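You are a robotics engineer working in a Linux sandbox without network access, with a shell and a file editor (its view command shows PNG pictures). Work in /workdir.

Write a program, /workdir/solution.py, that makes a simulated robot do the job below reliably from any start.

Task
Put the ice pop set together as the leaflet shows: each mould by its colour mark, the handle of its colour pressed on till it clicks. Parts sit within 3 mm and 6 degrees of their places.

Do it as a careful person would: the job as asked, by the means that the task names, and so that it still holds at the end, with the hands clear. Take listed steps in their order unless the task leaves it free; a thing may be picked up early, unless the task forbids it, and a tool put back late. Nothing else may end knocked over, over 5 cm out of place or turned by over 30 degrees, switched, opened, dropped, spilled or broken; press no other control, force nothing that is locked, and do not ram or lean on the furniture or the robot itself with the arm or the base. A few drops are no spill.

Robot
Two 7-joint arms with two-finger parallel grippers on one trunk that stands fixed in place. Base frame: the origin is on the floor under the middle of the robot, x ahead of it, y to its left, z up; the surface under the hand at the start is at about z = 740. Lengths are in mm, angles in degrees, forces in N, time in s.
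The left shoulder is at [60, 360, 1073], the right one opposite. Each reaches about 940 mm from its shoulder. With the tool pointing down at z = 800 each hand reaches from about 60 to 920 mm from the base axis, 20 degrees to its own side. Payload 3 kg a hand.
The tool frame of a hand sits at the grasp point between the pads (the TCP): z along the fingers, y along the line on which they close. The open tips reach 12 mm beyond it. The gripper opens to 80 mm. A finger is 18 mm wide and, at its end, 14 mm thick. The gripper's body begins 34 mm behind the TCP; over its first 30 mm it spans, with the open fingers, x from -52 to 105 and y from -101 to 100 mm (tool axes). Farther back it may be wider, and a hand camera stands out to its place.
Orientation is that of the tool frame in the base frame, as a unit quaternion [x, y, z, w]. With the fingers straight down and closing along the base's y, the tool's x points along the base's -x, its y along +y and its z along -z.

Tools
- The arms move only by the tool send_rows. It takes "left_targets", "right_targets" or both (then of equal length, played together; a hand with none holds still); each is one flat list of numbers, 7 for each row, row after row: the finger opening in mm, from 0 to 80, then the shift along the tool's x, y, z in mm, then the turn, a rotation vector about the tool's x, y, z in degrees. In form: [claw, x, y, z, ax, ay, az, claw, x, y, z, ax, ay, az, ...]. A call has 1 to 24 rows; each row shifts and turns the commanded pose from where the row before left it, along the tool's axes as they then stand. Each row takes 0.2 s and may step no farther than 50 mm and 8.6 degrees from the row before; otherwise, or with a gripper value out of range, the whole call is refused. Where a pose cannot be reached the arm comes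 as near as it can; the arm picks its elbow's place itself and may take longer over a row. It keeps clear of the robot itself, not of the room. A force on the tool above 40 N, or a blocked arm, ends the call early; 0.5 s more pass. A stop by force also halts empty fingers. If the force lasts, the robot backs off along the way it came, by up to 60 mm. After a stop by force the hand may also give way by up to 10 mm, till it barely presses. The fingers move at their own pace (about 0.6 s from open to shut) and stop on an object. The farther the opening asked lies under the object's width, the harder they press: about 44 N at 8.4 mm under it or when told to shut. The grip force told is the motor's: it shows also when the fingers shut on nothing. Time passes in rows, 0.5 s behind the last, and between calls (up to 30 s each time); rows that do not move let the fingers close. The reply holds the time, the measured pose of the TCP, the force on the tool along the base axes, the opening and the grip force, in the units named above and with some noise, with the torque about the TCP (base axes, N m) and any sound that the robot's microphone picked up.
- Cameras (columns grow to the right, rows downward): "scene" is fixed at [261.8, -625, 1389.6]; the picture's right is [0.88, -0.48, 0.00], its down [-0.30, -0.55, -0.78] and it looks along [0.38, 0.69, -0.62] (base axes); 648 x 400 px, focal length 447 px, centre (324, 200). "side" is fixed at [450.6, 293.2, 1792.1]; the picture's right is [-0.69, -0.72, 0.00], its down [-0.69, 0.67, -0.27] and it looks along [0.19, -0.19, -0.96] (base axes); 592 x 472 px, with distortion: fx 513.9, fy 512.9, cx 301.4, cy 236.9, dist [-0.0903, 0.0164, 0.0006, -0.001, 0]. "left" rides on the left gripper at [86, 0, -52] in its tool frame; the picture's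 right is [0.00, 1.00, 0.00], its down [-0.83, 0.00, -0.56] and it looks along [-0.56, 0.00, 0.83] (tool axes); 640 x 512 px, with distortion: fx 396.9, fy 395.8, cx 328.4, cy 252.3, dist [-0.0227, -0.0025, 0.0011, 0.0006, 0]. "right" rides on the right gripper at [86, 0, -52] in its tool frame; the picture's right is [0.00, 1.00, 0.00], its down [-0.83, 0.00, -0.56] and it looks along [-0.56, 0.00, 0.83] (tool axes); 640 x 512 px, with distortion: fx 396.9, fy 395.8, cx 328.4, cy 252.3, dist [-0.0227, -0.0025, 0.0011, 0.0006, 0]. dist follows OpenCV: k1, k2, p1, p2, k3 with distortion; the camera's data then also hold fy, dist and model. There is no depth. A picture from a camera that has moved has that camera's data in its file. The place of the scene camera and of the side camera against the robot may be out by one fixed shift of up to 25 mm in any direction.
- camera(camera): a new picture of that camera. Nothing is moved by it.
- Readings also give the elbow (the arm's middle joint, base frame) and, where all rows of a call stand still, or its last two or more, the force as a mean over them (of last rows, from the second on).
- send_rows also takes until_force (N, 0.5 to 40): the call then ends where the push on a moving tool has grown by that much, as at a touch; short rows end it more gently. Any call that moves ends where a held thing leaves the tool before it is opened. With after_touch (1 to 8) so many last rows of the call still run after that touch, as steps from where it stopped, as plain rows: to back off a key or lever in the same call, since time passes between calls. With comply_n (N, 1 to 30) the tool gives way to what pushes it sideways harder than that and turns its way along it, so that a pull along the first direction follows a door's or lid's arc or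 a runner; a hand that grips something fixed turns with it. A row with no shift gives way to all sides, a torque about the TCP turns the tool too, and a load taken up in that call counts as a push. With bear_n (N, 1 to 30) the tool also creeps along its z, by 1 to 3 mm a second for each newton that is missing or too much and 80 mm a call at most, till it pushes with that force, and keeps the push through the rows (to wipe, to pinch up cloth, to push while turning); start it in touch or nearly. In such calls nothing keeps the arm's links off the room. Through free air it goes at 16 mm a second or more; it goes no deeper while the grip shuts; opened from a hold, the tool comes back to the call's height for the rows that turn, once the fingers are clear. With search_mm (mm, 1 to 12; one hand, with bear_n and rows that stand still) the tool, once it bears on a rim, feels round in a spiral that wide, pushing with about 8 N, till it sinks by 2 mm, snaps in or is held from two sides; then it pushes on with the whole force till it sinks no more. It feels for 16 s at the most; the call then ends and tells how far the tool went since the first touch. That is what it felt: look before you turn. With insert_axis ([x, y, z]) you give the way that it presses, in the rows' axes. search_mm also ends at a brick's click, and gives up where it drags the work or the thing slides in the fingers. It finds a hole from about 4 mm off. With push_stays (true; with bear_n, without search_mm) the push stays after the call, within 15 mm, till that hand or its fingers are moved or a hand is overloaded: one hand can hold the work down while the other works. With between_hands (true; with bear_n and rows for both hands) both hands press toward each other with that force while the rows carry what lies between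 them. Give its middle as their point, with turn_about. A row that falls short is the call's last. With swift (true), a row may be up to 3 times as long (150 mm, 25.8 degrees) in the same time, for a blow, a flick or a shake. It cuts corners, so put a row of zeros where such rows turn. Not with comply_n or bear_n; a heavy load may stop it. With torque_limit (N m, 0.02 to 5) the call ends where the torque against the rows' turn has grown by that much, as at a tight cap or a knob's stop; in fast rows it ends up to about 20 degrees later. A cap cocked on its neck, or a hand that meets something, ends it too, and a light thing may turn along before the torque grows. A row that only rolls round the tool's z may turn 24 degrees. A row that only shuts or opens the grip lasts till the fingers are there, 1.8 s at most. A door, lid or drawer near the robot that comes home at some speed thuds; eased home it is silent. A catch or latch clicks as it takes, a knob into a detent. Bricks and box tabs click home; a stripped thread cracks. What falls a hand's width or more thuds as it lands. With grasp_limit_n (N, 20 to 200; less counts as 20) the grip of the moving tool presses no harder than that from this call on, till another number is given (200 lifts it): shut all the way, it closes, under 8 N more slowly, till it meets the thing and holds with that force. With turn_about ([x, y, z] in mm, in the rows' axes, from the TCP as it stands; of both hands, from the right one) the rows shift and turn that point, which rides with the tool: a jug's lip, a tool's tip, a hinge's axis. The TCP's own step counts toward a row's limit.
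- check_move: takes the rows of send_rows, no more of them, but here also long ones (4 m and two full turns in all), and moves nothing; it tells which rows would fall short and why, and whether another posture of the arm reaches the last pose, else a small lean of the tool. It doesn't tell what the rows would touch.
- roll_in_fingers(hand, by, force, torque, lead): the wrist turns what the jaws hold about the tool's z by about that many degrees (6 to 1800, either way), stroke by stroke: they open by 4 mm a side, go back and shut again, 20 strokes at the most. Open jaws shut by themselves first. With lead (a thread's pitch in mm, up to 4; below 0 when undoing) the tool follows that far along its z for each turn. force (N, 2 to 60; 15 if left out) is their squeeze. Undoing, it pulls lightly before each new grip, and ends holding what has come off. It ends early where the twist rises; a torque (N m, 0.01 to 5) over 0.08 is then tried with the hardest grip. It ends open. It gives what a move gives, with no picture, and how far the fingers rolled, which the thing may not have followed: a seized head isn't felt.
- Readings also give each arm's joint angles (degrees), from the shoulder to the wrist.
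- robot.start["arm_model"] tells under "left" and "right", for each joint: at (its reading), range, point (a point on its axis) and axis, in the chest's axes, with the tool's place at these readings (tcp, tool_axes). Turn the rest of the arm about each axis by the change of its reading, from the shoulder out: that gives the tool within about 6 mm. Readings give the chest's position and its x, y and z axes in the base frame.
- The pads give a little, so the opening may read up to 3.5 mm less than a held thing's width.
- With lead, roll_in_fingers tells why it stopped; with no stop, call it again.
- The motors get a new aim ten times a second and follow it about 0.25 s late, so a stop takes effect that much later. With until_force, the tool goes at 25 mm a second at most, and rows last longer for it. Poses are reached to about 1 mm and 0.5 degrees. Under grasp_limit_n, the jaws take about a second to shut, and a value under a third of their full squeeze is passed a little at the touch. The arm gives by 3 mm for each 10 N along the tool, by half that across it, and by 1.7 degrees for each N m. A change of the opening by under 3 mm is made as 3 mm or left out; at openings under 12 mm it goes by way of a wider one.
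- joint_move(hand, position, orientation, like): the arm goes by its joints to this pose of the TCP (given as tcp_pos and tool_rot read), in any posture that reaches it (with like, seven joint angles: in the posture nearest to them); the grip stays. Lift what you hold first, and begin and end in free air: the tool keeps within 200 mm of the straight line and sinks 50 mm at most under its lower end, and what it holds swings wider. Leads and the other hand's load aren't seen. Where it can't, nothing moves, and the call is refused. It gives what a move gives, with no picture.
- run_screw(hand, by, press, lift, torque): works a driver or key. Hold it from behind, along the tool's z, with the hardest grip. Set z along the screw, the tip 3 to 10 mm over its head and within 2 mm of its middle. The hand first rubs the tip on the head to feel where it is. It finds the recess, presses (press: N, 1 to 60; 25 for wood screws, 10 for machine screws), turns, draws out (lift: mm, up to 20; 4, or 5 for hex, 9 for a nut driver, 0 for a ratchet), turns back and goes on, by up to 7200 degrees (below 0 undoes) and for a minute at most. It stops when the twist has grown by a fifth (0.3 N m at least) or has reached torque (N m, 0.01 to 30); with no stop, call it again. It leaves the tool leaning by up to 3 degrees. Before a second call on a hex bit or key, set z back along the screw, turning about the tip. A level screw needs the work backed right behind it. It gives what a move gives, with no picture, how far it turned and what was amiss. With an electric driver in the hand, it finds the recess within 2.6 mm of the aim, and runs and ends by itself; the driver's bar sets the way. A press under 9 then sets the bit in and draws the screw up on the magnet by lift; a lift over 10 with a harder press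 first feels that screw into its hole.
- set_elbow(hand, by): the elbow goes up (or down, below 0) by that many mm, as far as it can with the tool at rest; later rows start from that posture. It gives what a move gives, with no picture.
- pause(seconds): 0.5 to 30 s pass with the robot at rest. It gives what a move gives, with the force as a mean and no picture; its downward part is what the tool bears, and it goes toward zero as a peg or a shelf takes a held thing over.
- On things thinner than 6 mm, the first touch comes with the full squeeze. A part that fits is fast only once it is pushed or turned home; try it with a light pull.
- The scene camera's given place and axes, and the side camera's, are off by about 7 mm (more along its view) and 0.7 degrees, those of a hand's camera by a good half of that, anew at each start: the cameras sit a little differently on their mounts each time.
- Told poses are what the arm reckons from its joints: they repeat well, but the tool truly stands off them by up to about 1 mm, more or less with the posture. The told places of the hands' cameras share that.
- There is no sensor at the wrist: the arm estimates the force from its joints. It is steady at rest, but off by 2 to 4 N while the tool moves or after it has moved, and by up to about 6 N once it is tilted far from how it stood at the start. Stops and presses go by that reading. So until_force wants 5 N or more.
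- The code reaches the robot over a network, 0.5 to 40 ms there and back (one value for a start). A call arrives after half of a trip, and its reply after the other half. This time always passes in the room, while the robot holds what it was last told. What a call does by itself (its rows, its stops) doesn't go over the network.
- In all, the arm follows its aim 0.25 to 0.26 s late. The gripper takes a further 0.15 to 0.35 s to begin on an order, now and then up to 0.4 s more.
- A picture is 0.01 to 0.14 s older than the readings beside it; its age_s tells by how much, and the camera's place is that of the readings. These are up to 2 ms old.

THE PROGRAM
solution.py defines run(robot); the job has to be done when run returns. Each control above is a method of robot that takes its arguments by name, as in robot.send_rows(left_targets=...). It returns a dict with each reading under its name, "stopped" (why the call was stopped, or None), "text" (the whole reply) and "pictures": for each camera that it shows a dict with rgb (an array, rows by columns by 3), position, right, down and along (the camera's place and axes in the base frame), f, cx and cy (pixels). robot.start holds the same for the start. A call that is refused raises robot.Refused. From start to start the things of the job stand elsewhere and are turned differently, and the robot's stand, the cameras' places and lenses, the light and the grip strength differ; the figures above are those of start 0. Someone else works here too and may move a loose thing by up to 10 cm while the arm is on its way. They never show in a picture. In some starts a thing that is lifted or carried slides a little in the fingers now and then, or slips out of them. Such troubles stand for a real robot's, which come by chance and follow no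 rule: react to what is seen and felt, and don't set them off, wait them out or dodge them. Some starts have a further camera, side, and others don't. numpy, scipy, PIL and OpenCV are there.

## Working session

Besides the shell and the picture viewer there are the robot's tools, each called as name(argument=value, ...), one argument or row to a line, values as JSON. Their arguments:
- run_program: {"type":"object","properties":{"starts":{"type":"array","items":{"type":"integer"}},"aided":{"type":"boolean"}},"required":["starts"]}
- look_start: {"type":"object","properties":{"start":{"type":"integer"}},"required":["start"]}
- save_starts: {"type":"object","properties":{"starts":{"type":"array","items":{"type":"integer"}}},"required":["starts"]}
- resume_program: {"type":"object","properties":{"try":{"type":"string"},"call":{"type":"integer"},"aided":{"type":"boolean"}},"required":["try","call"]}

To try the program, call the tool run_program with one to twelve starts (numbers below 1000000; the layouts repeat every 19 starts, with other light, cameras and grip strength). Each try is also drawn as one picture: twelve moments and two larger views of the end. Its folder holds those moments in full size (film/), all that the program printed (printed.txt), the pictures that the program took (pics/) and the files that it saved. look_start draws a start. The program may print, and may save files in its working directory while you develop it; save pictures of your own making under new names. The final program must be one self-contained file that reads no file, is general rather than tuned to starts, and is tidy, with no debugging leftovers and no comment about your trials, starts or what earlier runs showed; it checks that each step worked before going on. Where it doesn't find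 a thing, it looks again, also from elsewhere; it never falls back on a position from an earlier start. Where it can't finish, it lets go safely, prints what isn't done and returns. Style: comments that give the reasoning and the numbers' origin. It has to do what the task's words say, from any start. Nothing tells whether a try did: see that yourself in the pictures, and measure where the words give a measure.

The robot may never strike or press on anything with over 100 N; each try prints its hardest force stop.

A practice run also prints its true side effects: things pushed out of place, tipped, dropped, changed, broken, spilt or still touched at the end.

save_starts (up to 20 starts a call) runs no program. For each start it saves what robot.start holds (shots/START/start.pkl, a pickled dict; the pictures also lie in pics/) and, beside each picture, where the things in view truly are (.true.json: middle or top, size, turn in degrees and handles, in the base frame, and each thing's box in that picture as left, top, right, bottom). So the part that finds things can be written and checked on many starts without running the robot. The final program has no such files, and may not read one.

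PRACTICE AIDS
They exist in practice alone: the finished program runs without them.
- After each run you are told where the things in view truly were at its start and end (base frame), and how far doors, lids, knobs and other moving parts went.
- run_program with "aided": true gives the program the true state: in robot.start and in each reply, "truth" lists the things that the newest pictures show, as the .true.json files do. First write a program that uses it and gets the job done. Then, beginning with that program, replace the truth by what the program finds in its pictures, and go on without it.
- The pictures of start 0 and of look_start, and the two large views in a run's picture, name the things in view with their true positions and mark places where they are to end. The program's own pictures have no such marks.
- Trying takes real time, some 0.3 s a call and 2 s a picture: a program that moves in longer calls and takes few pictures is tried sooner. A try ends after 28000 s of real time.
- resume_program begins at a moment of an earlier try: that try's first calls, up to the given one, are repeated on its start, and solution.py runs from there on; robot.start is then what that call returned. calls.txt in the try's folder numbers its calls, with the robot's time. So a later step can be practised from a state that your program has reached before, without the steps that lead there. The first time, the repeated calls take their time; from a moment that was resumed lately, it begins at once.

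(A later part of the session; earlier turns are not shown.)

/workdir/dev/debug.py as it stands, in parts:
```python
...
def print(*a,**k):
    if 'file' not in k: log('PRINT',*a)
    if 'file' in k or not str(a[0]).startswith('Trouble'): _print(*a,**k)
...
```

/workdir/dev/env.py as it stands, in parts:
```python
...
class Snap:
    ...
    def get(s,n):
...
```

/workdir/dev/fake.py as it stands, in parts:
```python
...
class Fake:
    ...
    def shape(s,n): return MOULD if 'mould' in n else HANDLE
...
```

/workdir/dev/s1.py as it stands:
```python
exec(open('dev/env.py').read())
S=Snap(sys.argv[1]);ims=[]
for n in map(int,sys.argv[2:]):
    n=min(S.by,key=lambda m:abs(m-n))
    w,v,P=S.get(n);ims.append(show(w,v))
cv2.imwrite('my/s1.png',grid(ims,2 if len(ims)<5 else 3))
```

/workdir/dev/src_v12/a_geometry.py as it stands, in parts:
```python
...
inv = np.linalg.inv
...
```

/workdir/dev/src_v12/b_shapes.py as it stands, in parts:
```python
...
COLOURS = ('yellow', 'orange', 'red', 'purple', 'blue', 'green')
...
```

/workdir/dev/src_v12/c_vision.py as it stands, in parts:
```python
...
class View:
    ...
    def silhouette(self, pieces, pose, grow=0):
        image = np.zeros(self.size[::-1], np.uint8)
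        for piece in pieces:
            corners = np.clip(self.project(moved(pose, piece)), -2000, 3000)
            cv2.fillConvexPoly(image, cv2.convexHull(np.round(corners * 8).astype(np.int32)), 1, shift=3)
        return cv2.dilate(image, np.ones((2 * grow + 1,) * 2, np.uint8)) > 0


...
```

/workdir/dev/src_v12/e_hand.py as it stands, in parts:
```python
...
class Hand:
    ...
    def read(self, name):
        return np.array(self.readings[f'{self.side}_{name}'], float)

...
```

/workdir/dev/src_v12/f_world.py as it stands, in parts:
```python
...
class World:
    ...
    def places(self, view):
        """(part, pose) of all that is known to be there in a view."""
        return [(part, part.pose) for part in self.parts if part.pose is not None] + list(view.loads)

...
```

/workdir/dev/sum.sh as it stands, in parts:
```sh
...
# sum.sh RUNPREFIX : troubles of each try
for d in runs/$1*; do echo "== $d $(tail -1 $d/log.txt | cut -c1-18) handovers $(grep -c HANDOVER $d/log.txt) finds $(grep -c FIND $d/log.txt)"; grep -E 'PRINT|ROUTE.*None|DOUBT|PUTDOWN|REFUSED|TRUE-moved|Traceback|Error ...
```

run_program(
  starts=[145,146,147,148,149,150,151,152,153,154],
  aided=true,
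)

```text
start 145: the program ran to its end; ended at 896 s after 544 calls; force stops 0; side effects: none; picture: runs/014_start145/film.png
truly, at the start (base frame, mm): ice pop stand middle [600.0, 102.0, 775.0], turned 152.0 degrees; red ice pop mould middle [623.0, 406.0, 758.0], turned -102.0 degrees; orange ice pop mould middle [751.0, 461.0, 758.0], turned -102.0 degrees; yellow ice pop mould middle [607.0, 328.0, 758.0], turned -102.0 degrees; green ice pop mould middle [718.0, 305.0, 758.0], turned -102.0 degrees; blue ice pop mould middle [639.0, 484.0, 758.0], turned -102.0 degrees; purple ice pop mould middle [735.0, 383.0, 758.0], turned -102.0 degrees; red ice pop handle middle [696.0, -297.0, 803.0], turned -92.0 degrees; orange ice pop handle middle [632.0, -335.0, 803.0], turned -40.0 degrees; yellow ice pop handle middle [702.0, -137.0, 803.0], turned -92.0 degrees; green ice pop handle middle [581.0, -222.0, 763.0], turned -157.0 degrees; blue ice pop handle middle [699.0, -217.0, 803.0], turned -92.0 degrees; purple ice pop handle middle [586.0, -88.0, 759.0], turned 177.0 degrees; mould tray middle [679.0, 395.0, 747.0], turned -102.0 degrees; handle drainer middle [664.0, -216.0, 773.0], turned -92.0 degrees
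truly, at the end (base frame, mm): ice pop stand middle [601.0, 102.0, 775.0], turned 152.0 degrees; red ice pop mould middle [651.0, 41.0, 793.0], turned 152.0 degrees; orange ice pop mould middle [588.0, 76.0, 793.0], turned 152.0 degrees; yellow ice pop mould middle [524.0, 110.0, 793.0], turned 152.0 degrees; green ice pop mould middle [678.0, 93.0, 793.0], turned -28.0 degrees; blue ice pop mould middle [615.0, 127.0, 793.0], turned -29.0 degrees; purple ice pop mould middle [551.0, 162.0, 793.0], turned -28.0 degrees; red ice pop handle middle [651.0, 41.0, 829.0], turned -28.0 degrees; orange ice pop handle middle [588.0, 76.0, 829.0], turned -28.0 degrees; yellow ice pop handle middle [524.0, 110.0, 829.0], turned -28.0 degrees; green ice pop handle middle [678.0, 93.0, 829.0], turned -29.0 degrees; blue ice pop handle middle [615.0, 127.0, 829.0], turned -28.0 degrees; purple ice pop handle middle [551.0, 162.0, 829.0], turned -28.0 degrees; mould tray middle [679.0, 395.0, 747.0], turned -102.0 degrees; handle drainer middle [665.0, -215.0, 773.0], turned -92.0 degrees
All moulds are in and all handles clicked on.

start 146: the program ran to its end; ended at 1020 s after 611 calls; force stops 0; side effects: none; picture: runs/014_start146/film.png
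truly, at the start (base frame, mm): ice pop stand middle [696.0, 120.0, 775.0], turned -22.0 degrees; red ice pop mould middle [606.0, 427.0, 758.0], turned -108.0 degrees; orange ice pop mould middle [739.0, 468.0, 758.0], turned -108.0 degrees; yellow ice pop mould middle [581.0, 351.0, 758.0], turned -108.0 degrees; green ice pop mould middle [689.0, 316.0, 758.0], turned -108.0 degrees; blue ice pop mould middle [631.0, 503.0, 758.0], turned -108.0 degrees; purple ice pop mould middle [714.0, 392.0, 758.0], turned -108.0 degrees; red ice pop handle middle [713.0, -292.0, 803.0], turned -90.0 degrees; orange ice pop handle middle [655.0, -359.0, 762.0], turned 95.0 degrees; yellow ice pop handle middle [713.0, -132.0, 803.0], turned -90.0 degrees; green ice pop handle middle [643.0, -212.0, 803.0], turned -90.0 degrees; blue ice pop handle middle [713.0, -212.0, 803.0], turned -90.0 degrees; purple ice pop handle middle [591.0, -81.0, 759.0], turned -163.0 degrees; handle drainer middle [678.0, -212.0, 773.0], turned -90.0 degrees; pop leaflet middle [944.0, 36.0, 873.0], turned -91.0 degrees
truly, at the end (base frame, mm): ice pop stand middle [697.0, 121.0, 775.0], turned -22.0 degrees; red ice pop mould middle [642.0, 174.0, 793.0], turned -22.0 degrees; orange ice pop mould middle [709.0, 147.0, 793.0], turned -23.0 degrees; yellow ice pop mould middle [774.0, 120.0, 793.0], turned 158.0 degrees; green ice pop mould middle [620.0, 120.0, 793.0], turned 158.0 degrees; blue ice pop mould middle [686.0, 93.0, 793.0], turned 158.0 degrees; purple ice pop mould middle [752.0, 66.0, 793.0], turned 157.0 degrees; red ice pop handle middle [642.0, 174.0, 829.0], turned -22.0 degrees; orange ice pop handle middle [709.0, 147.0, 829.0], turned 158.0 degrees; yellow ice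 pop handle middle [774.0, 120.0, 829.0], turned -22.0 degrees; green ice pop handle middle [620.0, 120.0, 829.0], turned -22.0 degrees; blue ice pop handle middle [686.0, 93.0, 829.0], turned -22.0 degrees; purple ice pop handle middle [752.0, 66.0, 829.0], turned -22.0 degrees; mould tray middle [660.0, 410.0, 747.0], turned -108.0 degrees; handle drainer middle [678.0, -212.0, 773.0], turned -90.0 degrees
truly, parts that move: freezer door turns from 0 (shut) to 135 (open) degrees: 111 at the start, 111 to 111 on the way, 111 at the end
All moulds are in and all handles clicked on.

start 147: the program ran to its end; ended at 829 s after 502 calls; force stops 0; side effects: none; picture: runs/014_start147/film.png
truly, at the start (base frame, mm): ice pop stand middle [648.0, 13.0, 775.0], turned -17.0 degrees; red ice pop mould middle [608.0, 304.0, 758.0], turned -97.0 degrees; orange ice pop mould middle [730.0, 370.0, 758.0], turned -97.0 degrees; yellow ice pop mould middle [598.0, 224.0, 758.0], turned -97.0 degrees; green ice pop mould middle [711.0, 211.0, 758.0], turned -97.0 degrees; blue ice pop mould middle [617.0, 383.0, 758.0], turned -97.0 degrees; purple ice pop mould middle [721.0, 291.0, 758.0], turned -97.0 degrees; red ice pop handle middle [714.0, -394.0, 803.0], turned 99.0 degrees; orange ice pop handle middle [575.0, -313.0, 759.0], turned -123.0 degrees; yellow ice pop handle middle [711.0, -191.0, 803.0], turned -91.0 degrees; green ice pop handle middle [640.0, -270.0, 803.0], turned -91.0 degrees; blue ice pop handle middle [710.0, -271.0, 803.0], turned -91.0 degrees; purple ice pop handle middle [641.0, -190.0, 803.0], turned -91.0 degrees; handle drainer middle [675.0, -271.0, 773.0], turned -91.0 degrees; mould tray middle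 [664.0, 297.0, 747.0], turned -97.0 degrees
truly, at the end (base frame, mm): ice pop stand middle [649.0, 14.0, 775.0], turned -17.0 degrees; red ice pop mould middle [587.0, 62.0, 793.0], turned -17.0 degrees; orange ice pop mould middle [657.0, 42.0, 793.0], turned -17.0 degrees; yellow ice pop mould middle [727.0, 21.0, 793.0], turned -17.0 degrees; green ice pop mould middle [571.0, 7.0, 793.0], turned 163.0 degrees; blue ice pop mould middle [640.0, -14.0, 793.0], turned 163.0 degrees; purple ice pop mould middle [709.0, -35.0, 793.0], turned -16.0 degrees; red ice pop handle middle [587.0, 62.0, 829.0], turned 163.0 degrees; orange ice pop handle middle [657.0, 42.0, 829.0], turned -16.0 degrees; yellow ice pop handle middle [727.0, 21.0, 829.0], turned -17.0 degrees; green ice pop handle middle [571.0, 7.0, 829.0], turned -16.0 degrees; blue ice pop handle middle [640.0, -14.0, 829.0], turned -17.0 degrees; purple ice pop handle middle [709.0, -35.0, 829.0], turned 163.0 degrees; handle drainer middle [675.0, -271.0, 773.0], turned -91.0 degrees; mould tray middle [664.0, 297.0, 747.0], turned -97.0 degrees
All moulds are in and all handles clicked on.

start 148: the program ran to its end; ended at 850 s after 509 calls; force stops 0; side effects: none; picture: runs/014_start148/film.png
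truly, at the start (base frame, mm): ice pop stand middle [678.0, 65.0, 775.0], turned -171.0 degrees; red ice pop mould middle [600.0, 343.0, 758.0], turned -80.0 degrees; orange ice pop mould middle [699.0, 441.0, 758.0], turned -80.0 degrees; yellow ice pop mould middle [613.0, 264.0, 758.0], turned -80.0 degrees; green ice pop mould middle [726.0, 283.0, 758.0], turned -80.0 degrees; blue ice pop mould middle [586.0, 422.0, 758.0], turned -80.0 degrees; purple ice pop mould middle [712.0, 362.0, 758.0], turned -80.0 degrees; red ice pop handle middle [765.0, -321.0, 803.0], turned -80.0 degrees; orange ice pop handle middle [696.0, -333.0, 803.0], turned -80.0 degrees; yellow ice pop handle middle [738.0, -163.0, 803.0], turned -80.0 degrees; green ice pop handle middle [639.0, -257.0, 764.0], turned 127.0 degrees; blue ice pop handle middle [752.0, -242.0, 803.0], turned -80.0 degrees; purple ice pop handle middle [654.0, -128.0, 801.0], turned 56.0 degrees; handle drainer middle [717.0, -248.0, 773.0], turned -80.0 degrees; mould tray middle [656.0, 353.0, 747.0], turned -80.0 degrees
truly, at the end (base frame, mm): ice pop stand middle [678.0, 66.0, 775.0], turned -171.0 degrees; red ice pop mould middle [753.0, 49.0, 793.0], turned 10.0 degrees; orange ice pop mould middle [682.0, 38.0, 793.0], turned 10.0 degrees; yellow ice pop mould middle [611.0, 26.0, 793.0], turned -171.0 degrees; green ice pop mould middle [744.0, 106.0, 793.0], turned 10.0 degrees; blue ice pop mould middle [673.0, 94.0, 793.0], turned 9.0 degrees; purple ice pop mould middle [602.0, 83.0, 793.0], turned 9.0 degrees; red ice pop handle middle [753.0, 49.0, 829.0], turned 9.0 degrees; orange ice pop handle middle [682.0, 38.0, 829.0], turned 9.0 degrees; yellow ice pop handle middle [611.0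, 26.0, 829.0], turned -171.0 degrees; green ice pop handle middle [744.0, 106.0, 829.0], turned -169.0 degrees; blue ice pop handle middle [673.0, 94.0, 829.0], turned 9.0 degrees; purple ice pop handle middle [602.0, 83.0, 829.0], turned 9.0 degrees; mould tray middle [656.0, 353.0, 747.0], turned -80.0 degrees; handle drainer middle [717.0, -248.0, 773.0], turned -80.0 degrees
All moulds are in and all handles clicked on.

start 149: the program ran to its end; ended at 963 s after 592 calls; force stops 0; side effects: none; picture: runs/014_start149/film.png
truly, at the start (base frame, mm): ice pop stand middle [647.0, -58.0, 775.0], turned 19.0 degrees; red ice pop mould middle [568.0, 333.0, 758.0], turned -89.0 degrees; orange ice pop mould middle [680.0, 416.0, 758.0], turned -89.0 degrees; yellow ice pop mould middle [570.0, 253.0, 758.0], turned -89.0 degrees; green ice pop mould middle [684.0, 256.0, 758.0], turned -89.0 degrees; blue ice pop mould middle [566.0, 413.0, 758.0], turned -89.0 degrees; purple ice pop mould middle [682.0, 336.0, 758.0], turned -89.0 degrees; red ice pop handle middle [727.0, -378.0, 803.0], turned -83.0 degrees; orange ice pop handle middle [597.0, -409.0, 762.0], turned -177.0 degrees; yellow ice pop handle middle [708.0, -219.0, 803.0], turned -83.0 degrees; green ice pop handle middle [648.0, -307.0, 803.0], turned -83.0 degrees; blue ice pop handle middle [717.0, -299.0, 803.0], turned -83.0 degrees; purple ice pop handle middle [574.0, -202.0, 759.0], turned -65.0 degrees; mould tray middle [625.0, 335.0, 747.0], turned -89.0 degrees; handle drainer middle [683.0, -303.0, 773.0], turned -83.0 degrees
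truly, at the end (base frame, mm): ice pop stand middle [648.0, -58.0, 775.0], turned 19.0 degrees; red ice pop mould middle [571.0, -55.0, 793.0], turned 19.0 degrees; orange ice pop mould middle [639.0, -31.0, 793.0], turned 19.0 degrees; yellow ice pop mould middle [707.0, -7.0, 793.0], turned -161.0 degrees; green ice pop mould middle [590.0, -110.0, 793.0], turned -160.0 degrees; blue ice pop mould middle [658.0, -86.0, 793.0], turned 19.0 degrees; purple ice pop mould middle [726.0, -61.0, 793.0], turned 19.0 degrees; red ice pop handle middle [571.0, -55.0, 829.0], turned -160.0 degrees; orange ice pop handle middle [639.0, -31.0, 829.0], turned 19.0 degrees; yellow ice pop handle middle [707.0, -7.0, 829.0], turned 19.0 degrees; green ice pop handle middle [590.0, -110.0, 829.0], turned 19.0 degrees; blue ice pop handle middle [658.0, -86.0, 829.0], turned 19.0 degrees; purple ice pop handle middle [726.0, -61.0, 829.0], turned -161.0 degrees; mould tray middle [625.0, 335.0, 747.0], turned -89.0 degrees; handle drainer middle [683.0, -303.0, 773.0], turned -83.0 degrees
All moulds are in and all handles clicked on.

start 150: the program ran to its end; ended at 1051 s after 645 calls; force stops 0; side effects: none; picture: runs/014_start150/film.png
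truly, at the start (base frame, mm): ice pop stand middle [641.0, 100.0, 775.0], turned -172.0 degrees; red ice pop mould middle [589.0, 394.0, 758.0], turned -98.0 degrees; orange ice pop mould middle [714.0, 457.0, 758.0], turned -98.0 degrees; yellow ice pop mould middle [578.0, 315.0, 758.0], turned -98.0 degrees; green ice pop mould middle [691.0, 298.0, 758.0], turned -98.0 degrees; blue ice pop mould middle [601.0, 473.0, 758.0], turned -98.0 degrees; purple ice pop mould middle [702.0, 377.0, 758.0], turned -98.0 degrees; red ice pop handle middle [818.0, -324.0, 759.0], turned 79.0 degrees; orange ice pop handle middle [662.0, -338.0, 759.0], turned -105.0 degrees; yellow ice pop handle middle [750.0, -109.0, 803.0], turned -81.0 degrees; green ice pop handle middle [643.0, -252.0, 762.0], turned -141.0 degrees; blue ice pop handle middle [762.0, -188.0, 803.0], turned -81.0 degrees; purple ice pop handle middle [653.0, -55.0, 759.0], turned -59.0 degrees; mould tray middle [645.0, 386.0, 747.0], turned -98.0 degrees; handle drainer middle [728.0, -193.0, 773.0], turned -81.0 degrees
truly, at the end (base frame, mm): ice pop stand middle [643.0, 100.0, 775.0], turned -172.0 degrees; red ice pop mould middle [718.0, 82.0, 793.0], turned 8.0 degrees; orange ice pop mould middle [647.0, 71.0, 793.0], turned 9.0 degrees; yellow ice pop mould middle [575.0, 61.0, 793.0], turned -172.0 degrees; green ice pop mould middle [709.0, 139.0, 793.0], turned 8.0 degrees; blue ice pop mould middle [638.0, 128.0, 793.0], turned 8.0 degrees; purple ice pop mould middle [567.0, 119.0, 793.0], turned 8.0 degrees; red ice pop handle middle [718.0, 82.0, 829.0], turned 9.0 degrees; orange ice pop handle middle [647.0, 71.0, 829.0], turned 8.0 degrees; yellow ice pop handle middle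 [575.0, 61.0, 829.0], turned -172.0 degrees; green ice pop handle middle [709.0, 139.0, 829.0], turned 9.0 degrees; blue ice pop handle middle [638.0, 128.0, 829.0], turned -172.0 degrees; purple ice pop handle middle [567.0, 119.0, 829.0], turned 8.0 degrees; mould tray middle [645.0, 386.0, 747.0], turned -98.0 degrees
All moulds are in and all handles clicked on.

start 151: the program ran to its end; ended at 1164 s after 716 calls; force stops 0; side effects: none; picture: runs/014_start151/film.png
truly, at the start (base frame, mm): ice pop stand middle [666.0, 94.0, 775.0], turned -132.0 degrees; red ice pop mould middle [585.0, 393.0, 758.0], turned -74.0 degrees; orange ice pop mould middle [673.0, 501.0, 758.0], turned -74.0 degrees; yellow ice pop mould middle [607.0, 316.0, 758.0], turned -74.0 degrees; green ice pop mould middle [717.0, 348.0, 758.0], turned -74.0 degrees; blue ice pop mould middle [563.0, 470.0, 758.0], turned -74.0 degrees; purple ice pop mould middle [695.0, 424.0, 758.0], turned -74.0 degrees; red ice pop handle middle [735.0, -278.0, 803.0], turned -75.0 degrees; orange ice pop handle middle [624.0, -326.0, 763.0], turned 173.0 degrees; yellow ice pop handle middle [695.0, -123.0, 803.0], turned -75.0 degrees; green ice pop handle middle [647.0, -218.0, 803.0], turned -75.0 degrees; blue ice pop handle middle [715.0, -200.0, 803.0], turned -75.0 degrees; purple ice pop handle middle [590.0, -167.0, 759.0], turned -75.0 degrees; handle drainer middle [681.0, -209.0, 773.0], turned -75.0 degrees; mould tray middle [640.0, 409.0, 747.0], turned -74.0 degrees
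truly, at the end (base frame, mm): ice pop stand middle [667.0, 94.0, 775.0], turned -132.0 degrees; red ice pop mould middle [735.0, 129.0, 793.0], turned 48.0 degrees; orange ice pop mould middle [689.0, 75.0, 793.0], turned 48.0 degrees; yellow ice pop mould middle [640.0, 20.0, 793.0], turned -132.0 degrees; green ice pop mould middle [693.0, 168.0, 793.0], turned 48.0 degrees; blue ice pop mould middle [644.0, 113.0, 793.0], turned 48.0 degrees; purple ice pop mould middle [597.0, 60.0, 793.0], turned 49.0 degrees; red ice pop handle middle [735.0, 129.0, 829.0], turned -132.0 degrees; orange ice pop handle middle [689.0, 75.0, 829.0], turned -132.0 degrees; yellow ice pop handle middle [640.0, 20.0, 829.0], turned -132.0 degrees; green ice pop handle middle [693.0, 168.0, 829.0], turned -132.0 degrees; blue ice pop handle middle [644.0, 113.0, 829.0], turned 49.0 degrees; purple ice pop handle middle [597.0, 60.0, 829.0], turned 48.0 degrees; mould tray middle [640.0, 409.0, 747.0], turned -74.0 degrees; handle drainer middle [681.0, -209.0, 773.0], turned -75.0 degrees
All moulds are in and all handles clicked on.

start 152: the program ran to its end; ended at 1001 s after 610 calls; force stops 0; side effects: none; picture: runs/014_start152/film.png
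truly, at the start (base frame, mm): ice pop stand middle [696.0, 73.0, 775.0], turned 73.0 degrees; red ice pop mould middle [623.0, 376.0, 758.0], turned -79.0 degrees; orange ice pop mould middle [720.0, 476.0, 758.0], turned -79.0 degrees; yellow ice pop mould middle [637.0, 298.0, 758.0], turned -79.0 degrees; green ice pop mould middle [749.0, 319.0, 758.0], turned -79.0 degrees; blue ice pop mould middle [608.0, 455.0, 758.0], turned -79.0 degrees; purple ice pop mould middle [735.0, 397.0, 758.0], turned -79.0 degrees; red ice pop handle middle [713.0, -292.0, 803.0], turned -90.0 degrees; orange ice pop handle middle [598.0, -345.0, 759.0], turned -107.0 degrees; yellow ice pop handle middle [713.0, -132.0, 803.0], turned -90.0 degrees; green ice pop handle middle [643.0, -212.0, 803.0], turned -90.0 degrees; blue ice pop handle middle [713.0, -212.0, 803.0], turned -90.0 degrees; purple ice pop handle middle [609.0, -125.0, 763.0], turned -159.0 degrees; handle drainer middle [678.0, -212.0, 773.0], turned -90.0 degrees; mould tray middle [678.0, 387.0, 747.0], turned -79.0 degrees; pop leaflet middle [961.0, 17.0, 873.0], turned -94.0 degrees
truly, at the end (base frame, mm): ice pop stand middle [696.0, 73.0, 775.0], turned 73.0 degrees; red ice pop mould middle [647.0, 12.0, 793.0], turned 73.0 degrees; orange ice pop mould middle [667.0, 81.0, 793.0], turned 73.0 degrees; yellow ice pop mould middle [689.0, 150.0, 793.0], turned 73.0 degrees; green ice pop mould middle [702.0, -5.0, 793.0], turned 73.0 degrees; blue ice pop mould middle [723.0, 65.0, 793.0], turned -107.0 degrees; purple ice pop mould middle [744.0, 133.0, 793.0], turned 73.0 degrees; red ice pop handle middle [647.0, 12.0, 829.0], turned 73.0 degrees; orange ice pop handle middle [667.0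, 81.0, 829.0], turned 73.0 degrees; yellow ice pop handle middle [689.0, 150.0, 829.0], turned -107.0 degrees; green ice pop handle middle [702.0, -5.0, 829.0], turned -106.0 degrees; blue ice pop handle middle [723.0, 65.0, 829.0], turned -107.0 degrees; purple ice pop handle middle [744.0, 133.0, 829.0], turned 73.0 degrees; mould tray middle [678.0, 387.0, 747.0], turned -79.0 degrees; handle drainer middle [678.0, -212.0, 773.0], turned -90.0 degrees
All moulds are in and all handles clicked on.

start 153: the program ran to its end; ended at 856 s after 525 calls; force stops 0; side effects: none; picture: runs/014_start153/film.png
truly, at the start (base frame, mm): ice pop stand middle [666.0, 49.0, 775.0], turned -179.0 degrees; red ice pop mould middle [605.0, 358.0, 758.0], turned -99.0 degrees; orange ice pop mould middle [730.0, 419.0, 758.0], turned -99.0 degrees; yellow ice pop mould middle [592.0, 279.0, 758.0], turned -99.0 degrees; green ice pop mould middle [705.0, 261.0, 758.0], turned -99.0 degrees; blue ice pop mould middle [617.0, 437.0, 758.0], turned -99.0 degrees; purple ice pop mould middle [717.0, 340.0, 758.0], turned -99.0 degrees; red ice pop handle middle [727.0, -285.0, 803.0], turned -85.0 degrees; orange ice pop handle middle [608.0, -336.0, 762.0], turned -129.0 degrees; yellow ice pop handle middle [713.0, -126.0, 803.0], turned -85.0 degrees; green ice pop handle middle [650.0, -212.0, 803.0], turned -85.0 degrees; blue ice pop handle middle [720.0, -205.0, 803.0], turned -85.0 degrees; purple ice pop handle middle [590.0, -101.0, 759.0], turned -139.0 degrees; handle drainer middle [685.0, -208.0, 773.0], turned -85.0 degrees; mould tray middle [661.0, 349.0, 747.0], turned -99.0 degrees
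truly, at the end (base frame, mm): ice pop stand middle [666.0, 49.0, 775.0], turned -179.0 degrees; red ice pop mould middle [738.0, 22.0, 793.0], turned 1.0 degrees; orange ice pop mould middle [666.0, 20.0, 793.0], turned 1.0 degrees; yellow ice pop mould middle [594.0, 18.0, 793.0], turned 1.0 degrees; green ice pop mould middle [737.0, 79.0, 793.0], turned 1.0 degrees; blue ice pop mould middle [665.0, 78.0, 793.0], turned 1.0 degrees; purple ice pop mould middle [593.0, 76.0, 793.0], turned 1.0 degrees; red ice pop handle middle [738.0, 22.0, 829.0], turned -179.0 degrees; orange ice pop handle middle [666.0, 20.0, 829.0], turned -179.0 degrees; yellow ice pop handle middle [594.0, 18.0, 829.0], turned -180.0 degrees; green ice pop handle middle [737.0, 79.0, 829.0], turned -179.0 degrees; blue ice pop handle middle [665.0, 78.0, 829.0], turned -179.0 degrees; purple ice pop handle middle [593.0, 76.0, 829.0], turned 1.0 degrees; mould tray middle [661.0, 349.0, 747.0], turned -99.0 degrees; handle drainer middle [685.0, -208.0, 773.0], turned -85.0 degrees
All moulds are in and all handles clicked on.

start 154: the program ran to its end; ended at 1023 s after 639 calls; force stops 0; side effects: none; picture: runs/014_start154/film.png
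truly, at the start (base frame, mm): ice pop stand middle [639.0, 99.0, 775.0], turned -177.0 degrees; red ice pop mould middle [638.0, 368.0, 758.0], turned -70.0 degrees; orange ice pop mould middle [718.0, 482.0, 758.0], turned -70.0 degrees; yellow ice pop mould middle [664.0, 293.0, 758.0], turned -70.0 degrees; green ice pop mould middle [772.0, 331.0, 758.0], turned -70.0 degrees; blue ice pop mould middle [611.0, 444.0, 758.0], turned -70.0 degrees; purple ice pop mould middle [745.0, 406.0, 758.0], turned -70.0 degrees; red ice pop handle middle [704.0, -314.0, 803.0], turned -99.0 degrees; orange ice pop handle middle [635.0, -303.0, 803.0], turned -99.0 degrees; yellow ice pop handle middle [730.0, -156.0, 803.0], turned -99.0 degrees; green ice pop handle middle [578.0, -260.0, 759.0], turned -38.0 degrees; blue ice pop handle middle [717.0, -235.0, 803.0], turned -99.0 degrees; purple ice pop handle middle [614.0, -149.0, 763.0], turned -151.0 degrees; handle drainer middle [682.0, -229.0, 773.0], turned -99.0 degrees; mould tray middle [691.0, 387.0, 747.0], turned -70.0 degrees
truly, at the end (base frame, mm): ice pop stand middle [635.0, 110.0, 775.0], turned -177.0 degrees; red ice pop mould middle [709.0, 84.0, 793.0], turned 2.0 degrees; orange ice pop mould middle [636.0, 81.0, 793.0], turned 3.0 degrees; yellow ice pop mould middle [566.0, 76.0, 793.0], turned -177.0 degrees; green ice pop mould middle [706.0, 142.0, 793.0], turned 3.0 degrees; blue ice pop mould middle [634.0, 138.0, 793.0], turned 3.0 degrees; purple ice pop mould middle [562.0, 134.0, 793.0], turned 3.0 degrees; red ice pop handle middle [709.0, 84.0, 829.0], turned -177.0 degrees; orange ice pop handle middle [636.0, 81.0, 829.0], turned -177.0 degrees; yellow ice pop handle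 middle [566.0, 76.0, 829.0], turned -177.0 degrees; green ice pop handle middle [706.0, 142.0, 829.0], turned 3.0 degrees; blue ice pop handle middle [634.0, 138.0, 829.0], turned -177.0 degrees; purple ice pop handle middle [562.0, 134.0, 829.0], turned -177.0 degrees; mould tray middle [691.0, 387.0, 747.0], turned -70.0 degrees; handle drainer middle [682.0, -229.0, 773.0], turned -99.0 degrees
All moulds are in and all handles clicked on.
```

```bash
cd /workdir; for d in runs/014*; do echo "== $d"; grep -E 'FORCED|PRINT|ROUTE.*None|DOUBT|PUTDOWN|REFUSED|TRUE-moved|Traceback|Error|FOLLOW|LEARN_D' $d/log.txt | sed -e 's/PRINT Trouble: //' | awk '{sub(/ +[0-9.]+ +[0-9]+\]/,"]"); print}' | grep -v 'slipped out\|All moulds' | tail -n +2 | cut -c1-150 | head -22; done
```

```text
== runs/014_start145
[ 415] FORCED_DROP blue handle right [ 698.8 -220.8  970.4] axis [-0.0, -0.03, 1.0]
== runs/014_start146
[ 213] FORCED_DROP green mould left [676.6 319.2 920. ] axis [-0.95, 0.31, 0.09]
[ 234] FORCED_DROP green mould left [610.1 304.4 941.5] axis [-0.34, 0.59, 0.73]
[ 259] FORCED_DROP green mould right [343.  283.2 849.8] axis [-0.2, 0.97, 0.12]
[ 263] REFUSED joint_move it found no way there; nothing moved
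[ 358] FORCED_DROP orange handle right [530.3 129.8 910. ] axis [0.06, 0.98, 0.18]
== runs/014_start147
[ 302] FORCED_DROP orange handle left [513.1  65.1 915.5] axis [0.3, 0.56, 0.77]
== runs/014_start148
[ 119] FORCED_DROP red mould left [600.9 343.9 852.2] axis [-0.98, -0.17, 0.09]
[ 420] FORCED_DROP green handle right [ 599.  -285.7  858.8] axis [0.77, 0.58, -0.27]
== runs/014_start149
[  66] FORCED_DROP yellow mould right [654.   83.7 880.5] axis [-0.55, 0.46, 0.7]
[  93] FORCED_DROP yellow mould left [689.8 170.2 854.7] axis [-0.72, 0.68, 0.15]
[ 118] FORCED_DROP yellow mould left [689.  169.6 854.2] axis [-0.79, 0.59, 0.14]
[ 174] FORCED_DROP orange mould left [679.1 415.3 854.6] axis [-0.99, -0.02, 0.1]
[ 279] REFUSED joint_move it found no way there; nothing moved
== runs/014_start150
[ 310] TRUE-moved handle drainer [728.0, -193.0, 773.0] [727.0, -190.0, 773.0] -81.0 -81.0
[ 324] the red handle has slid in the right hand.
[ 349] FORCED_DROP red handle left [426.3 -77.1 847.5] axis [-0.78, -0.04, -0.62]
[ 421]    DOUBT purple handle TRUE-err [ 6.7 -7.6 -0.4] tilt 106/106
[ 421] things are not where they were near the purple handle.
[ 421] LEARN_DRAINER
[ 465] FORCED_DROP purple handle left [ 516.4 -132.4  849.7] axis [0.83, -0.53, -0.16]
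== runs/014_start151
[ 123] FORCED_DROP red mould left [619.7 331.6 882. ] axis [-0.63, -0.66, 0.41]
[ 317] FORCED_DROP orange handle left [ 370.  -128.4  919.5] axis [-0.15, 0.64, 0.75]
[ 507] FORCED_DROP green handle right [ 648.7 -217.2  900.4] axis [0.0, 0.01, 1.0]
[ 529] FORCED_DROP green handle left [ 650.3 -216.5  899.3] axis [0.01, -0.01, 1.0]
[ 578]    DOUBT purple handle TRUE-err [1.8 0.9 0.9] tilt 0/0
[ 578] things are not where they were at the stand.
[ 578] FOLLOW_STAND
[ 604]    DOUBT purple handle TRUE-err [1.3 0.2 1.1] tilt 0/0
[ 604] things are not where they were at the stand.
[ 604] FOLLOW_STAND
[ 630]    DOUBT purple handle TRUE-err [1.3 0.1 1.2] tilt 0/0
[ 630] things are not where they were at the stand.
[ 630] FOLLOW_STAND
== runs/014_start152
[ 135] FORCED_DROP red mould left [646.3  14.8 952.3] axis [-0.0, 0.0, 1.0]
[ 164] FORCED_DROP purple mould left [733.7 396.6 852.5] axis [-0.98, -0.19, 0.11]
[ 262] FORCED_DROP green mould left [748.6 317.7 853.2] axis [-0.98, -0.19, 0.09]
[ 413] FORCED_DROP red handle right [ 712.6 -290.6  948.1] axis [0.0, 0.02, 1.0]
== runs/014_start153
[ 381] FORCED_DROP purple handle left [469.8 121.  951.4] axis [-0.06, 0.55, -0.83]
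== runs/014_start154
[ 187] FORCED_DROP blue mould left [578.8 321.  818.7] axis [-0.44, -0.57, 0.69]
[ 211] FORCED_DROP blue mould left [638.1 125.7 903.6] axis [-0.0, 0.0, 1.0]
[ 230] FORCED_DROP green mould left [772.  331.  853.5] axis [-0.94, -0.32, 0.12]
[ 317] FORCED_DROP orange handle right [641.6  68.  954.6] axis [-0.01, -0.0, 1.0]
[ 342] TRUE-moved ice pop stand [639.0, 98.0, 775.0] [635.0, 109.0, 775.0] -177.0 -177.0
[ 349]    DOUBT blue mould TRUE-err [  5.2 -12.3   0.3] tilt 0/0
[ 350] things are not where they were at the stand.
[ 350] FOLLOW_STAND
[ 360]    DOUBT yellow handle TRUE-err [  4.6 -12.4  -0. ] tilt 0/0
[ 556] the green handle has slid in the right hand.
```

```bash
cd /workdir && awk '{n=substr($0,2,4)+0; if(n>=317 && n<=350) print}' runs/014_start154/log.txt | cut -c1-200; awk '{n=substr($0,2,4)+0; if(n>=560 && n<=660) print}' runs/014_start151/log.txt | grep -v 'fit \|photo' | cut -c1-200;  OMP_NUM_THREADS=1 python dev/s1.py 014_start151 577 578 603 604 && cp my/s1.png my/s1a.png;  OMP_NUM_THREADS=1 python dev/s1.py 014_start154 326 332 337 342
```

```text
[ 317  533.4  910] FORCED_DROP orange handle right [641.6  68.  954.6] axis [-0.01, -0.0, 1.0]
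[ 318  534.7  911]    .. send_rows ['right_targets'] stopped:  ['heard: thud'] [0.6, -0.7, 1.4] [-0.4, -1.8, 0.4]
[ 320  536.9  913] PRINT Trouble: the orange handle slipped out of the right hand.
[ 320  536.9  913] FIND orange handle [641.5  67.6 954.6]
[ 326  544.9  922]       photo left
[ 332  553.2  931]       photo right
[ 332  553.2  932]       fit handle views 2 score 0.99 moved 11.5
[ 332  553.2  932]    rest orange handle [642.2  67.4 832.2]  TRUE-err [ 0.2 -0.6  2.2] tilt 0/0 off seat [ 0.7 -0.4  2.9  0.1 -0.1  0.5]
[ 332  553.2  937] PICK orange handle left w8 p[ 0.  0. 37.] lean0 skew 0 cost 0.3
[ 339  569.0  950]       photo left
[ 339  569.0  950]       fit handle views 1 score 0.91 moved 1.7
[ 339  569.0  950]    way out [-12.5  21.7   5. ] cost 0.2
[ 341  572.9  954]    grip True opening 8.3 of 8 force 40.4 at [-0.1 -0.  -0.   0.1  0.   0.1] F [-0.1  0.7  1.8]
[ 342  574.4  958] TRUE-moved ice pop stand [639.0, 98.0, 775.0] [635.0, 109.0, 775.0] -177.0 -177.0
[ 344  577.3  965]       photo left
[ 344  577.3  965]       fit handle views 1 score 0.75 moved 0.3
[ 344  577.3  965]    held left TRUE-err [0.1 0.8 1.8] tilt 0/0
[ 344  577.3  965] PLACE orange handle left w9 p[ 0.  0. 37.] lean0 gap 0
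[ 346  579.0  968]    watch (array([ 514.7, -205.1, 1049.4]), [0.43, 0.83, -0.36], 'along jaws 0.80')
[ 349  582.7  975]    DOUBT blue mould TRUE-err [  5.2 -12.3   0.3] tilt 0/0
[ 349  582.7  975]       photo left
[ 350  582.7  977]       photo right
[ 350  582.7  977]       stand share 0.35 [-4.1  6.3  0.  -0.   0.1 -0.1] TRUE-err [ 0.6 -6.2]
[ 350  582.7  977] PRINT Trouble: things are not where they were at the stand.
[ 350  582.7  977] FOLLOW_STAND
[ 561  926.0 1437]    grasp True right change [ 1.3 -0.2  2.1  0.2  0.4  0.2] TRUE-err [-0.5  0.1 -0.3] tilt 35/36
[ 564  930.5 1444]    grip True opening 8.8 of 8 force 26.0 at [ 0.1 -0.3 -0.3 -0.1  0.1 -0.2] F [-0.3 -0.3 -1.6]
[ 567  933.1 1449]    held left TRUE-err [0.5 0.3 0.7] tilt 36/36
[ 567  933.1 1449] PLACE green handle left w9 p[ 0.  0. 37.] lean0 gap 0
[ 573  940.8 1461]    watch (array([ 735.1,  -67.3, 1017.6]), [-0.2, 0.91, -0.36], 'along jaws -0.76')
[ 578  946.7 1472]    DOUBT purple handle TRUE-err [1.8 0.9 0.9] tilt 0/0
[ 578  946.7 1472]       stand share 0.85 [-0.4  0.8  0.  -0.1  0.1  0.2] TRUE-err [-0.7  1.5]
[ 578  946.7 1472] PRINT Trouble: things are not where they were at the stand.
[ 578  946.7 1472] FOLLOW_STAND
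[ 592  969.0 1507]       stand share 0.93 [-0.9 -0.1  0.2 -0.   0.   0. ] TRUE-err [-0.3  0.6]
[ 592  969.0 1507]       stand share 0.03 [ 0.5  3.5  0.  -0.   0.  -0.2] TRUE-err [-79.3  73.7]
[ 592  969.0 1507] FIND purple handle [597.3  59.8 829.2]
[ 592  969.0 1507]    rest purple handle [597.   60.8 830. ] done TRUE-err [1.  0.8 1. ] tilt 1/0 off seat [ 0.2  0.6 -0.   0.3 -0.4 -0.2]
[ 592  969.0 1507] PLACE green handle left w9 p[ 0.  0. 37.] lean0 gap 0
[ 599  982.8 1524]    watch (array([ 820.2, -105.4, 1050.1]), [-0.43, 0.83, -0.36], 'along jaws 0.87')
[ 604  988.4 1536]    DOUBT purple handle TRUE-err [1.3 0.2 1.1] tilt 0/0
[ 604  988.4 1536]       stand share 0.86 [ 0.9  1.3 -0.  -0.   0.1  0.3] TRUE-err [-0.7  2.1]
[ 604  988.4 1536] PRINT Trouble: things are not where they were at the stand.
[ 604  988.4 1536] FOLLOW_STAND
[ 618 1011.6 1573]       stand share 0.91 [-0.1 -0.2  0.1 -0.   0.  -0. ] TRUE-err [-0.2  0.3]
[ 618 1011.6 1574]       stand share 0.03 [ 0.4  3.2 -0.  -0.   0.  -0.1] TRUE-err [-79.1  73.4]
[ 618 1011.6 1574] FIND purple handle [597.   60.8 830. ]
[ 618 1011.6 1574]    rest purple handle [596.9  60.7 830.7] done TRUE-err [0.9 0.7 1.7] tilt 0/0 off seat [ 0.1  0.7  0.5  0.2 -0.4 -0. ]
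[ 618 1011.6 1575] PLACE green handle left w9 p[ 0.  0. 37.] lean0 gap 0
[ 625 1028.3 1614]    watch (array([ 820.4, -105.6, 1050.1]), [-0.43, 0.83, -0.36], 'along jaws 0.87')
[ 630 1033.8 1626]    DOUBT purple handle TRUE-err [1.3 0.1 1.2] tilt 0/0
[ 630 1033.8 1627]       stand share 0.88 [ 1.   1.3  0.  -0.   0.1  0.3] TRUE-err [-0.5  2. ]
[ 630 1033.8 1627] PRINT Trouble: things are not where they were at the stand.
[ 630 1033.8 1627] FOLLOW_STAND
[ 644 1054.2 1659]       stand share 0.92 [ 0.1 -0.   0.1 -0.   0.   0. ] TRUE-err [-0.2  0.3]
[ 644 1054.2 1659]       stand share 0.03 [-0.3  3.2  0.  -0.   0.   0.2] TRUE-err [-79.5  72.9]
[ 644 1054.2 1659] FIND purple handle [596.9  60.7 830.7]
[ 644 1054.2 1659]    rest purple handle [596.9  60.7 830.2] done TRUE-err [0.9 0.7 1.2] tilt 0/0 off seat [ 0.1  0.7 -0.1  0.4 -0.2  0.1]
[ 644 1054.2 1662] HANDOVER green handle to right w3 p[  0.   0. -27.] lean120 at [ 460. -130.  860.]
[ 657 1077.4 1693]    grasp True left change [-0.   0.8 -0.2 -0.5 -0.3 -0.8] TRUE-err [-0.3  1.1  1.4] tilt 55/55
[ 660 1082.9 1700]    grip True opening 3.1 of 3 force 26.6 at [ 0.5  0.6 -0.3 -0.1 -0.1 -0. ] F [0.8 3.7 0.4]
```

View /workdir/my/s1a.png

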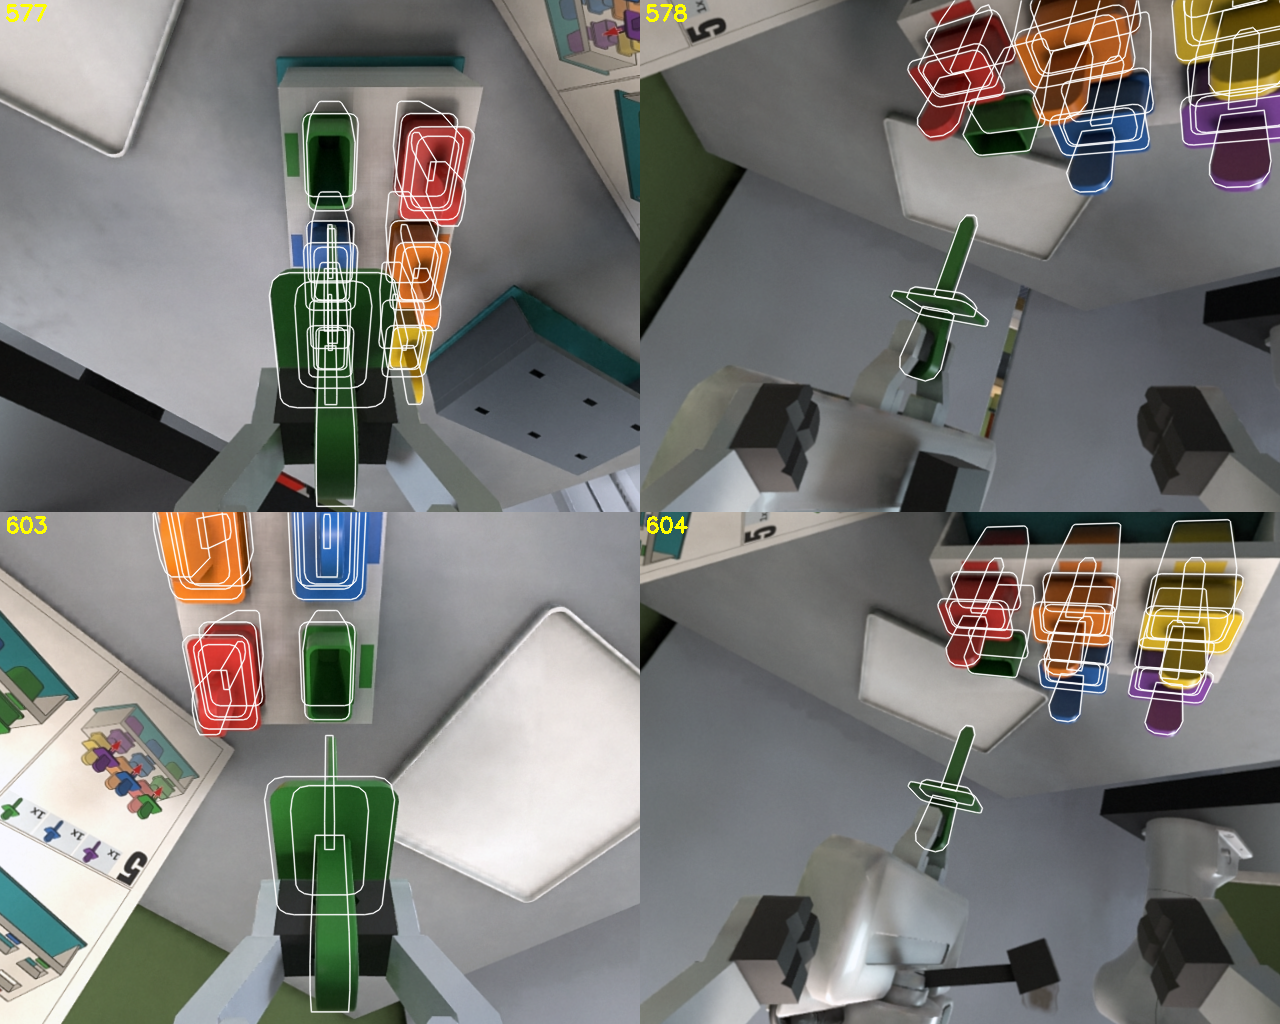

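View /workdir/my/s1.png

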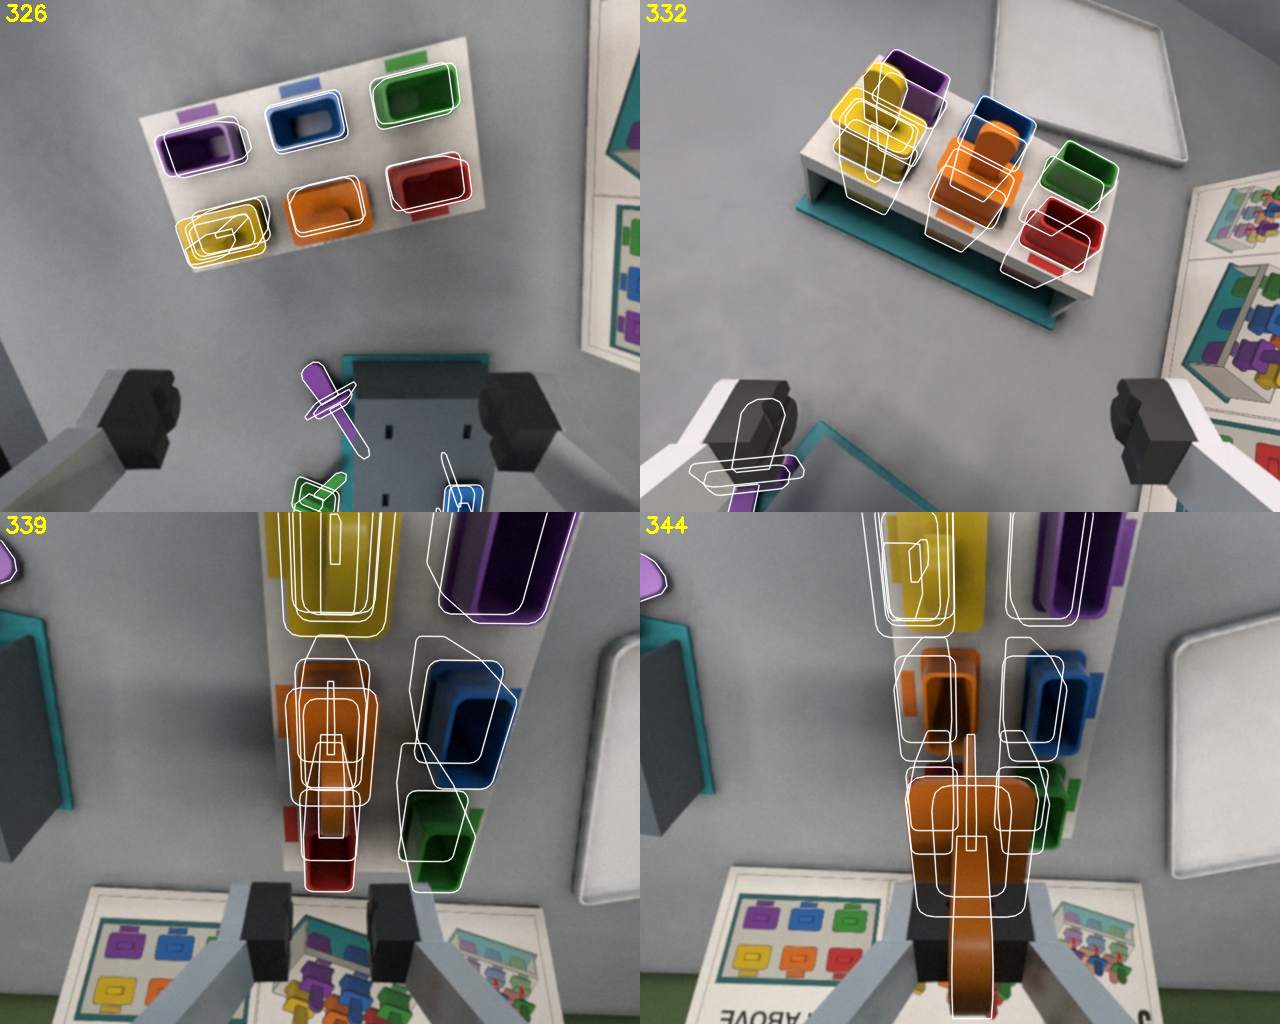

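```bash
cd /workdir && cat > dev/t32.py <<'E'
exec(open('dev/env.py').read())
from multiprocessing import Pool
def work(run):
    S=Snap(run);H={c:np.zeros(72) for c in COLOURS};worst=[]
    for k,e in enumerate(S.d):
        if k%3 or e['holes'] is None or e['drainer'] is None: continue
        w,v,P=S.get(e['n'])
        hue,sat,val=cv2.split(cv2.cvtColor(cv2.GaussianBlur(v.rgb.astype(np.float32)/255,(0,0),.8),cv2.COLOR_RGB2HSV))
        pl=w.places(v)
        sil=[v.silhouette(p.shape.pieces,T) if (inv(v.pose)@T)[2,3]>60 else np.zeros(hue.shape,bool) for p,T in pl]
        for i,(p,T) in enumerate(pl):
            if not sil[i].any(): continue
            m=ndimage.binary_erosion(sil[i],iterations=4)
            for j,(q,_) in enumerate(pl):
                if q.colour!=p.colour and sil[j].any(): m&=~cv2.dilate(sil[j].astype(np.uint8),np.ones((9,9),np.uint8)).astype(bool)
            m&=(sat>.2)&(sat*val>.04)
            H[p.colour]+=np.histogram(hue[m],np.arange(0,361,5))[0]
    return H
if __name__=='__main__':
    runs=[os.path.basename(r) for r in sorted(glob.glob('runs/013*')+glob.glob('runs/014*'))]
    R=Pool(2).map(work,runs)
    for c in COLOURS:
        A=np.array([r[c]/r[c].sum()*100 for r in R]);print(c,'mean',{5*k:round(x,1) for k,x in enumerate(A.mean(0).tolist()) if x>.08});print('   max',{5*k:round(x,1) for k,x in enumerate(A.max(0).tolist()) if x>.8})
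E
time OMP_NUM_THREADS=1 timeout 570 python dev/t32.py
```

```text
yellow mean {30: 0.1, 35: 1.7, 40: 23.8, 45: 66.7, 50: 5.6, 55: 1.3, 60: 0.3, 65: 0.1}
   max {35: 4.0, 40: 34.9, 45: 83.0, 50: 12.7, 55: 8.9, 60: 1.0}
orange mean {5: 0.2, 10: 1.1, 15: 8.3, 20: 51.4, 25: 37.9, 30: 0.9}
   max {5: 0.9, 10: 2.1, 15: 17.2, 20: 61.9, 25: 49.0, 30: 4.5}
red mean {0: 84.7, 5: 4.7, 10: 0.4, 15: 0.1, 345: 0.2, 350: 0.7, 355: 8.8}
   max {0: 93.6, 5: 8.3, 10: 2.8, 15: 1.0, 345: 0.9, 350: 1.6, 355: 16.7}
purple mean {240: 0.1, 245: 0.2, 250: 0.3, 255: 0.7, 260: 1.1, 265: 3.6, 270: 21.8, 275: 40.8, 280: 24.6, 285: 3.2, 290: 1.2, 295: 0.7, 300: 0.5, 305: 0.4, 310: 0.2}
   max {255: 1.2, 260: 2.3, 265: 8.1, 270: 40.1, 275: 60.5, 280: 49.1, 285: 13.8, 290: 3.6, 295: 2.0, 300: 1.8, 305: 2.0, 310: 1.5}
blue mean {200: 0.2, 205: 1.7, 210: 60.0, 215: 31.0, 220: 5.2, 225: 0.9, 230: 0.2, 235: 0.1}
   max {200: 1.0, 205: 5.0, 210: 73.5, 215: 46.3, 220: 10.9, 225: 3.4}
green mean {95: 0.2, 100: 0.7, 105: 2.0, 110: 13.8, 115: 53.9, 120: 23.8, 125: 3.0, 130: 1.0, 135: 0.7, 140: 0.4, 145: 0.2, 150: 0.1}
   max {100: 2.5, 105: 4.4, 110: 31.7, 115: 64.4, 120: 43.6, 125: 7.6, 130: 2.5, 135: 1.9, 140: 1.0}
real	0m19.316s
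user	0m33.326s
sys	0m2.101s
```

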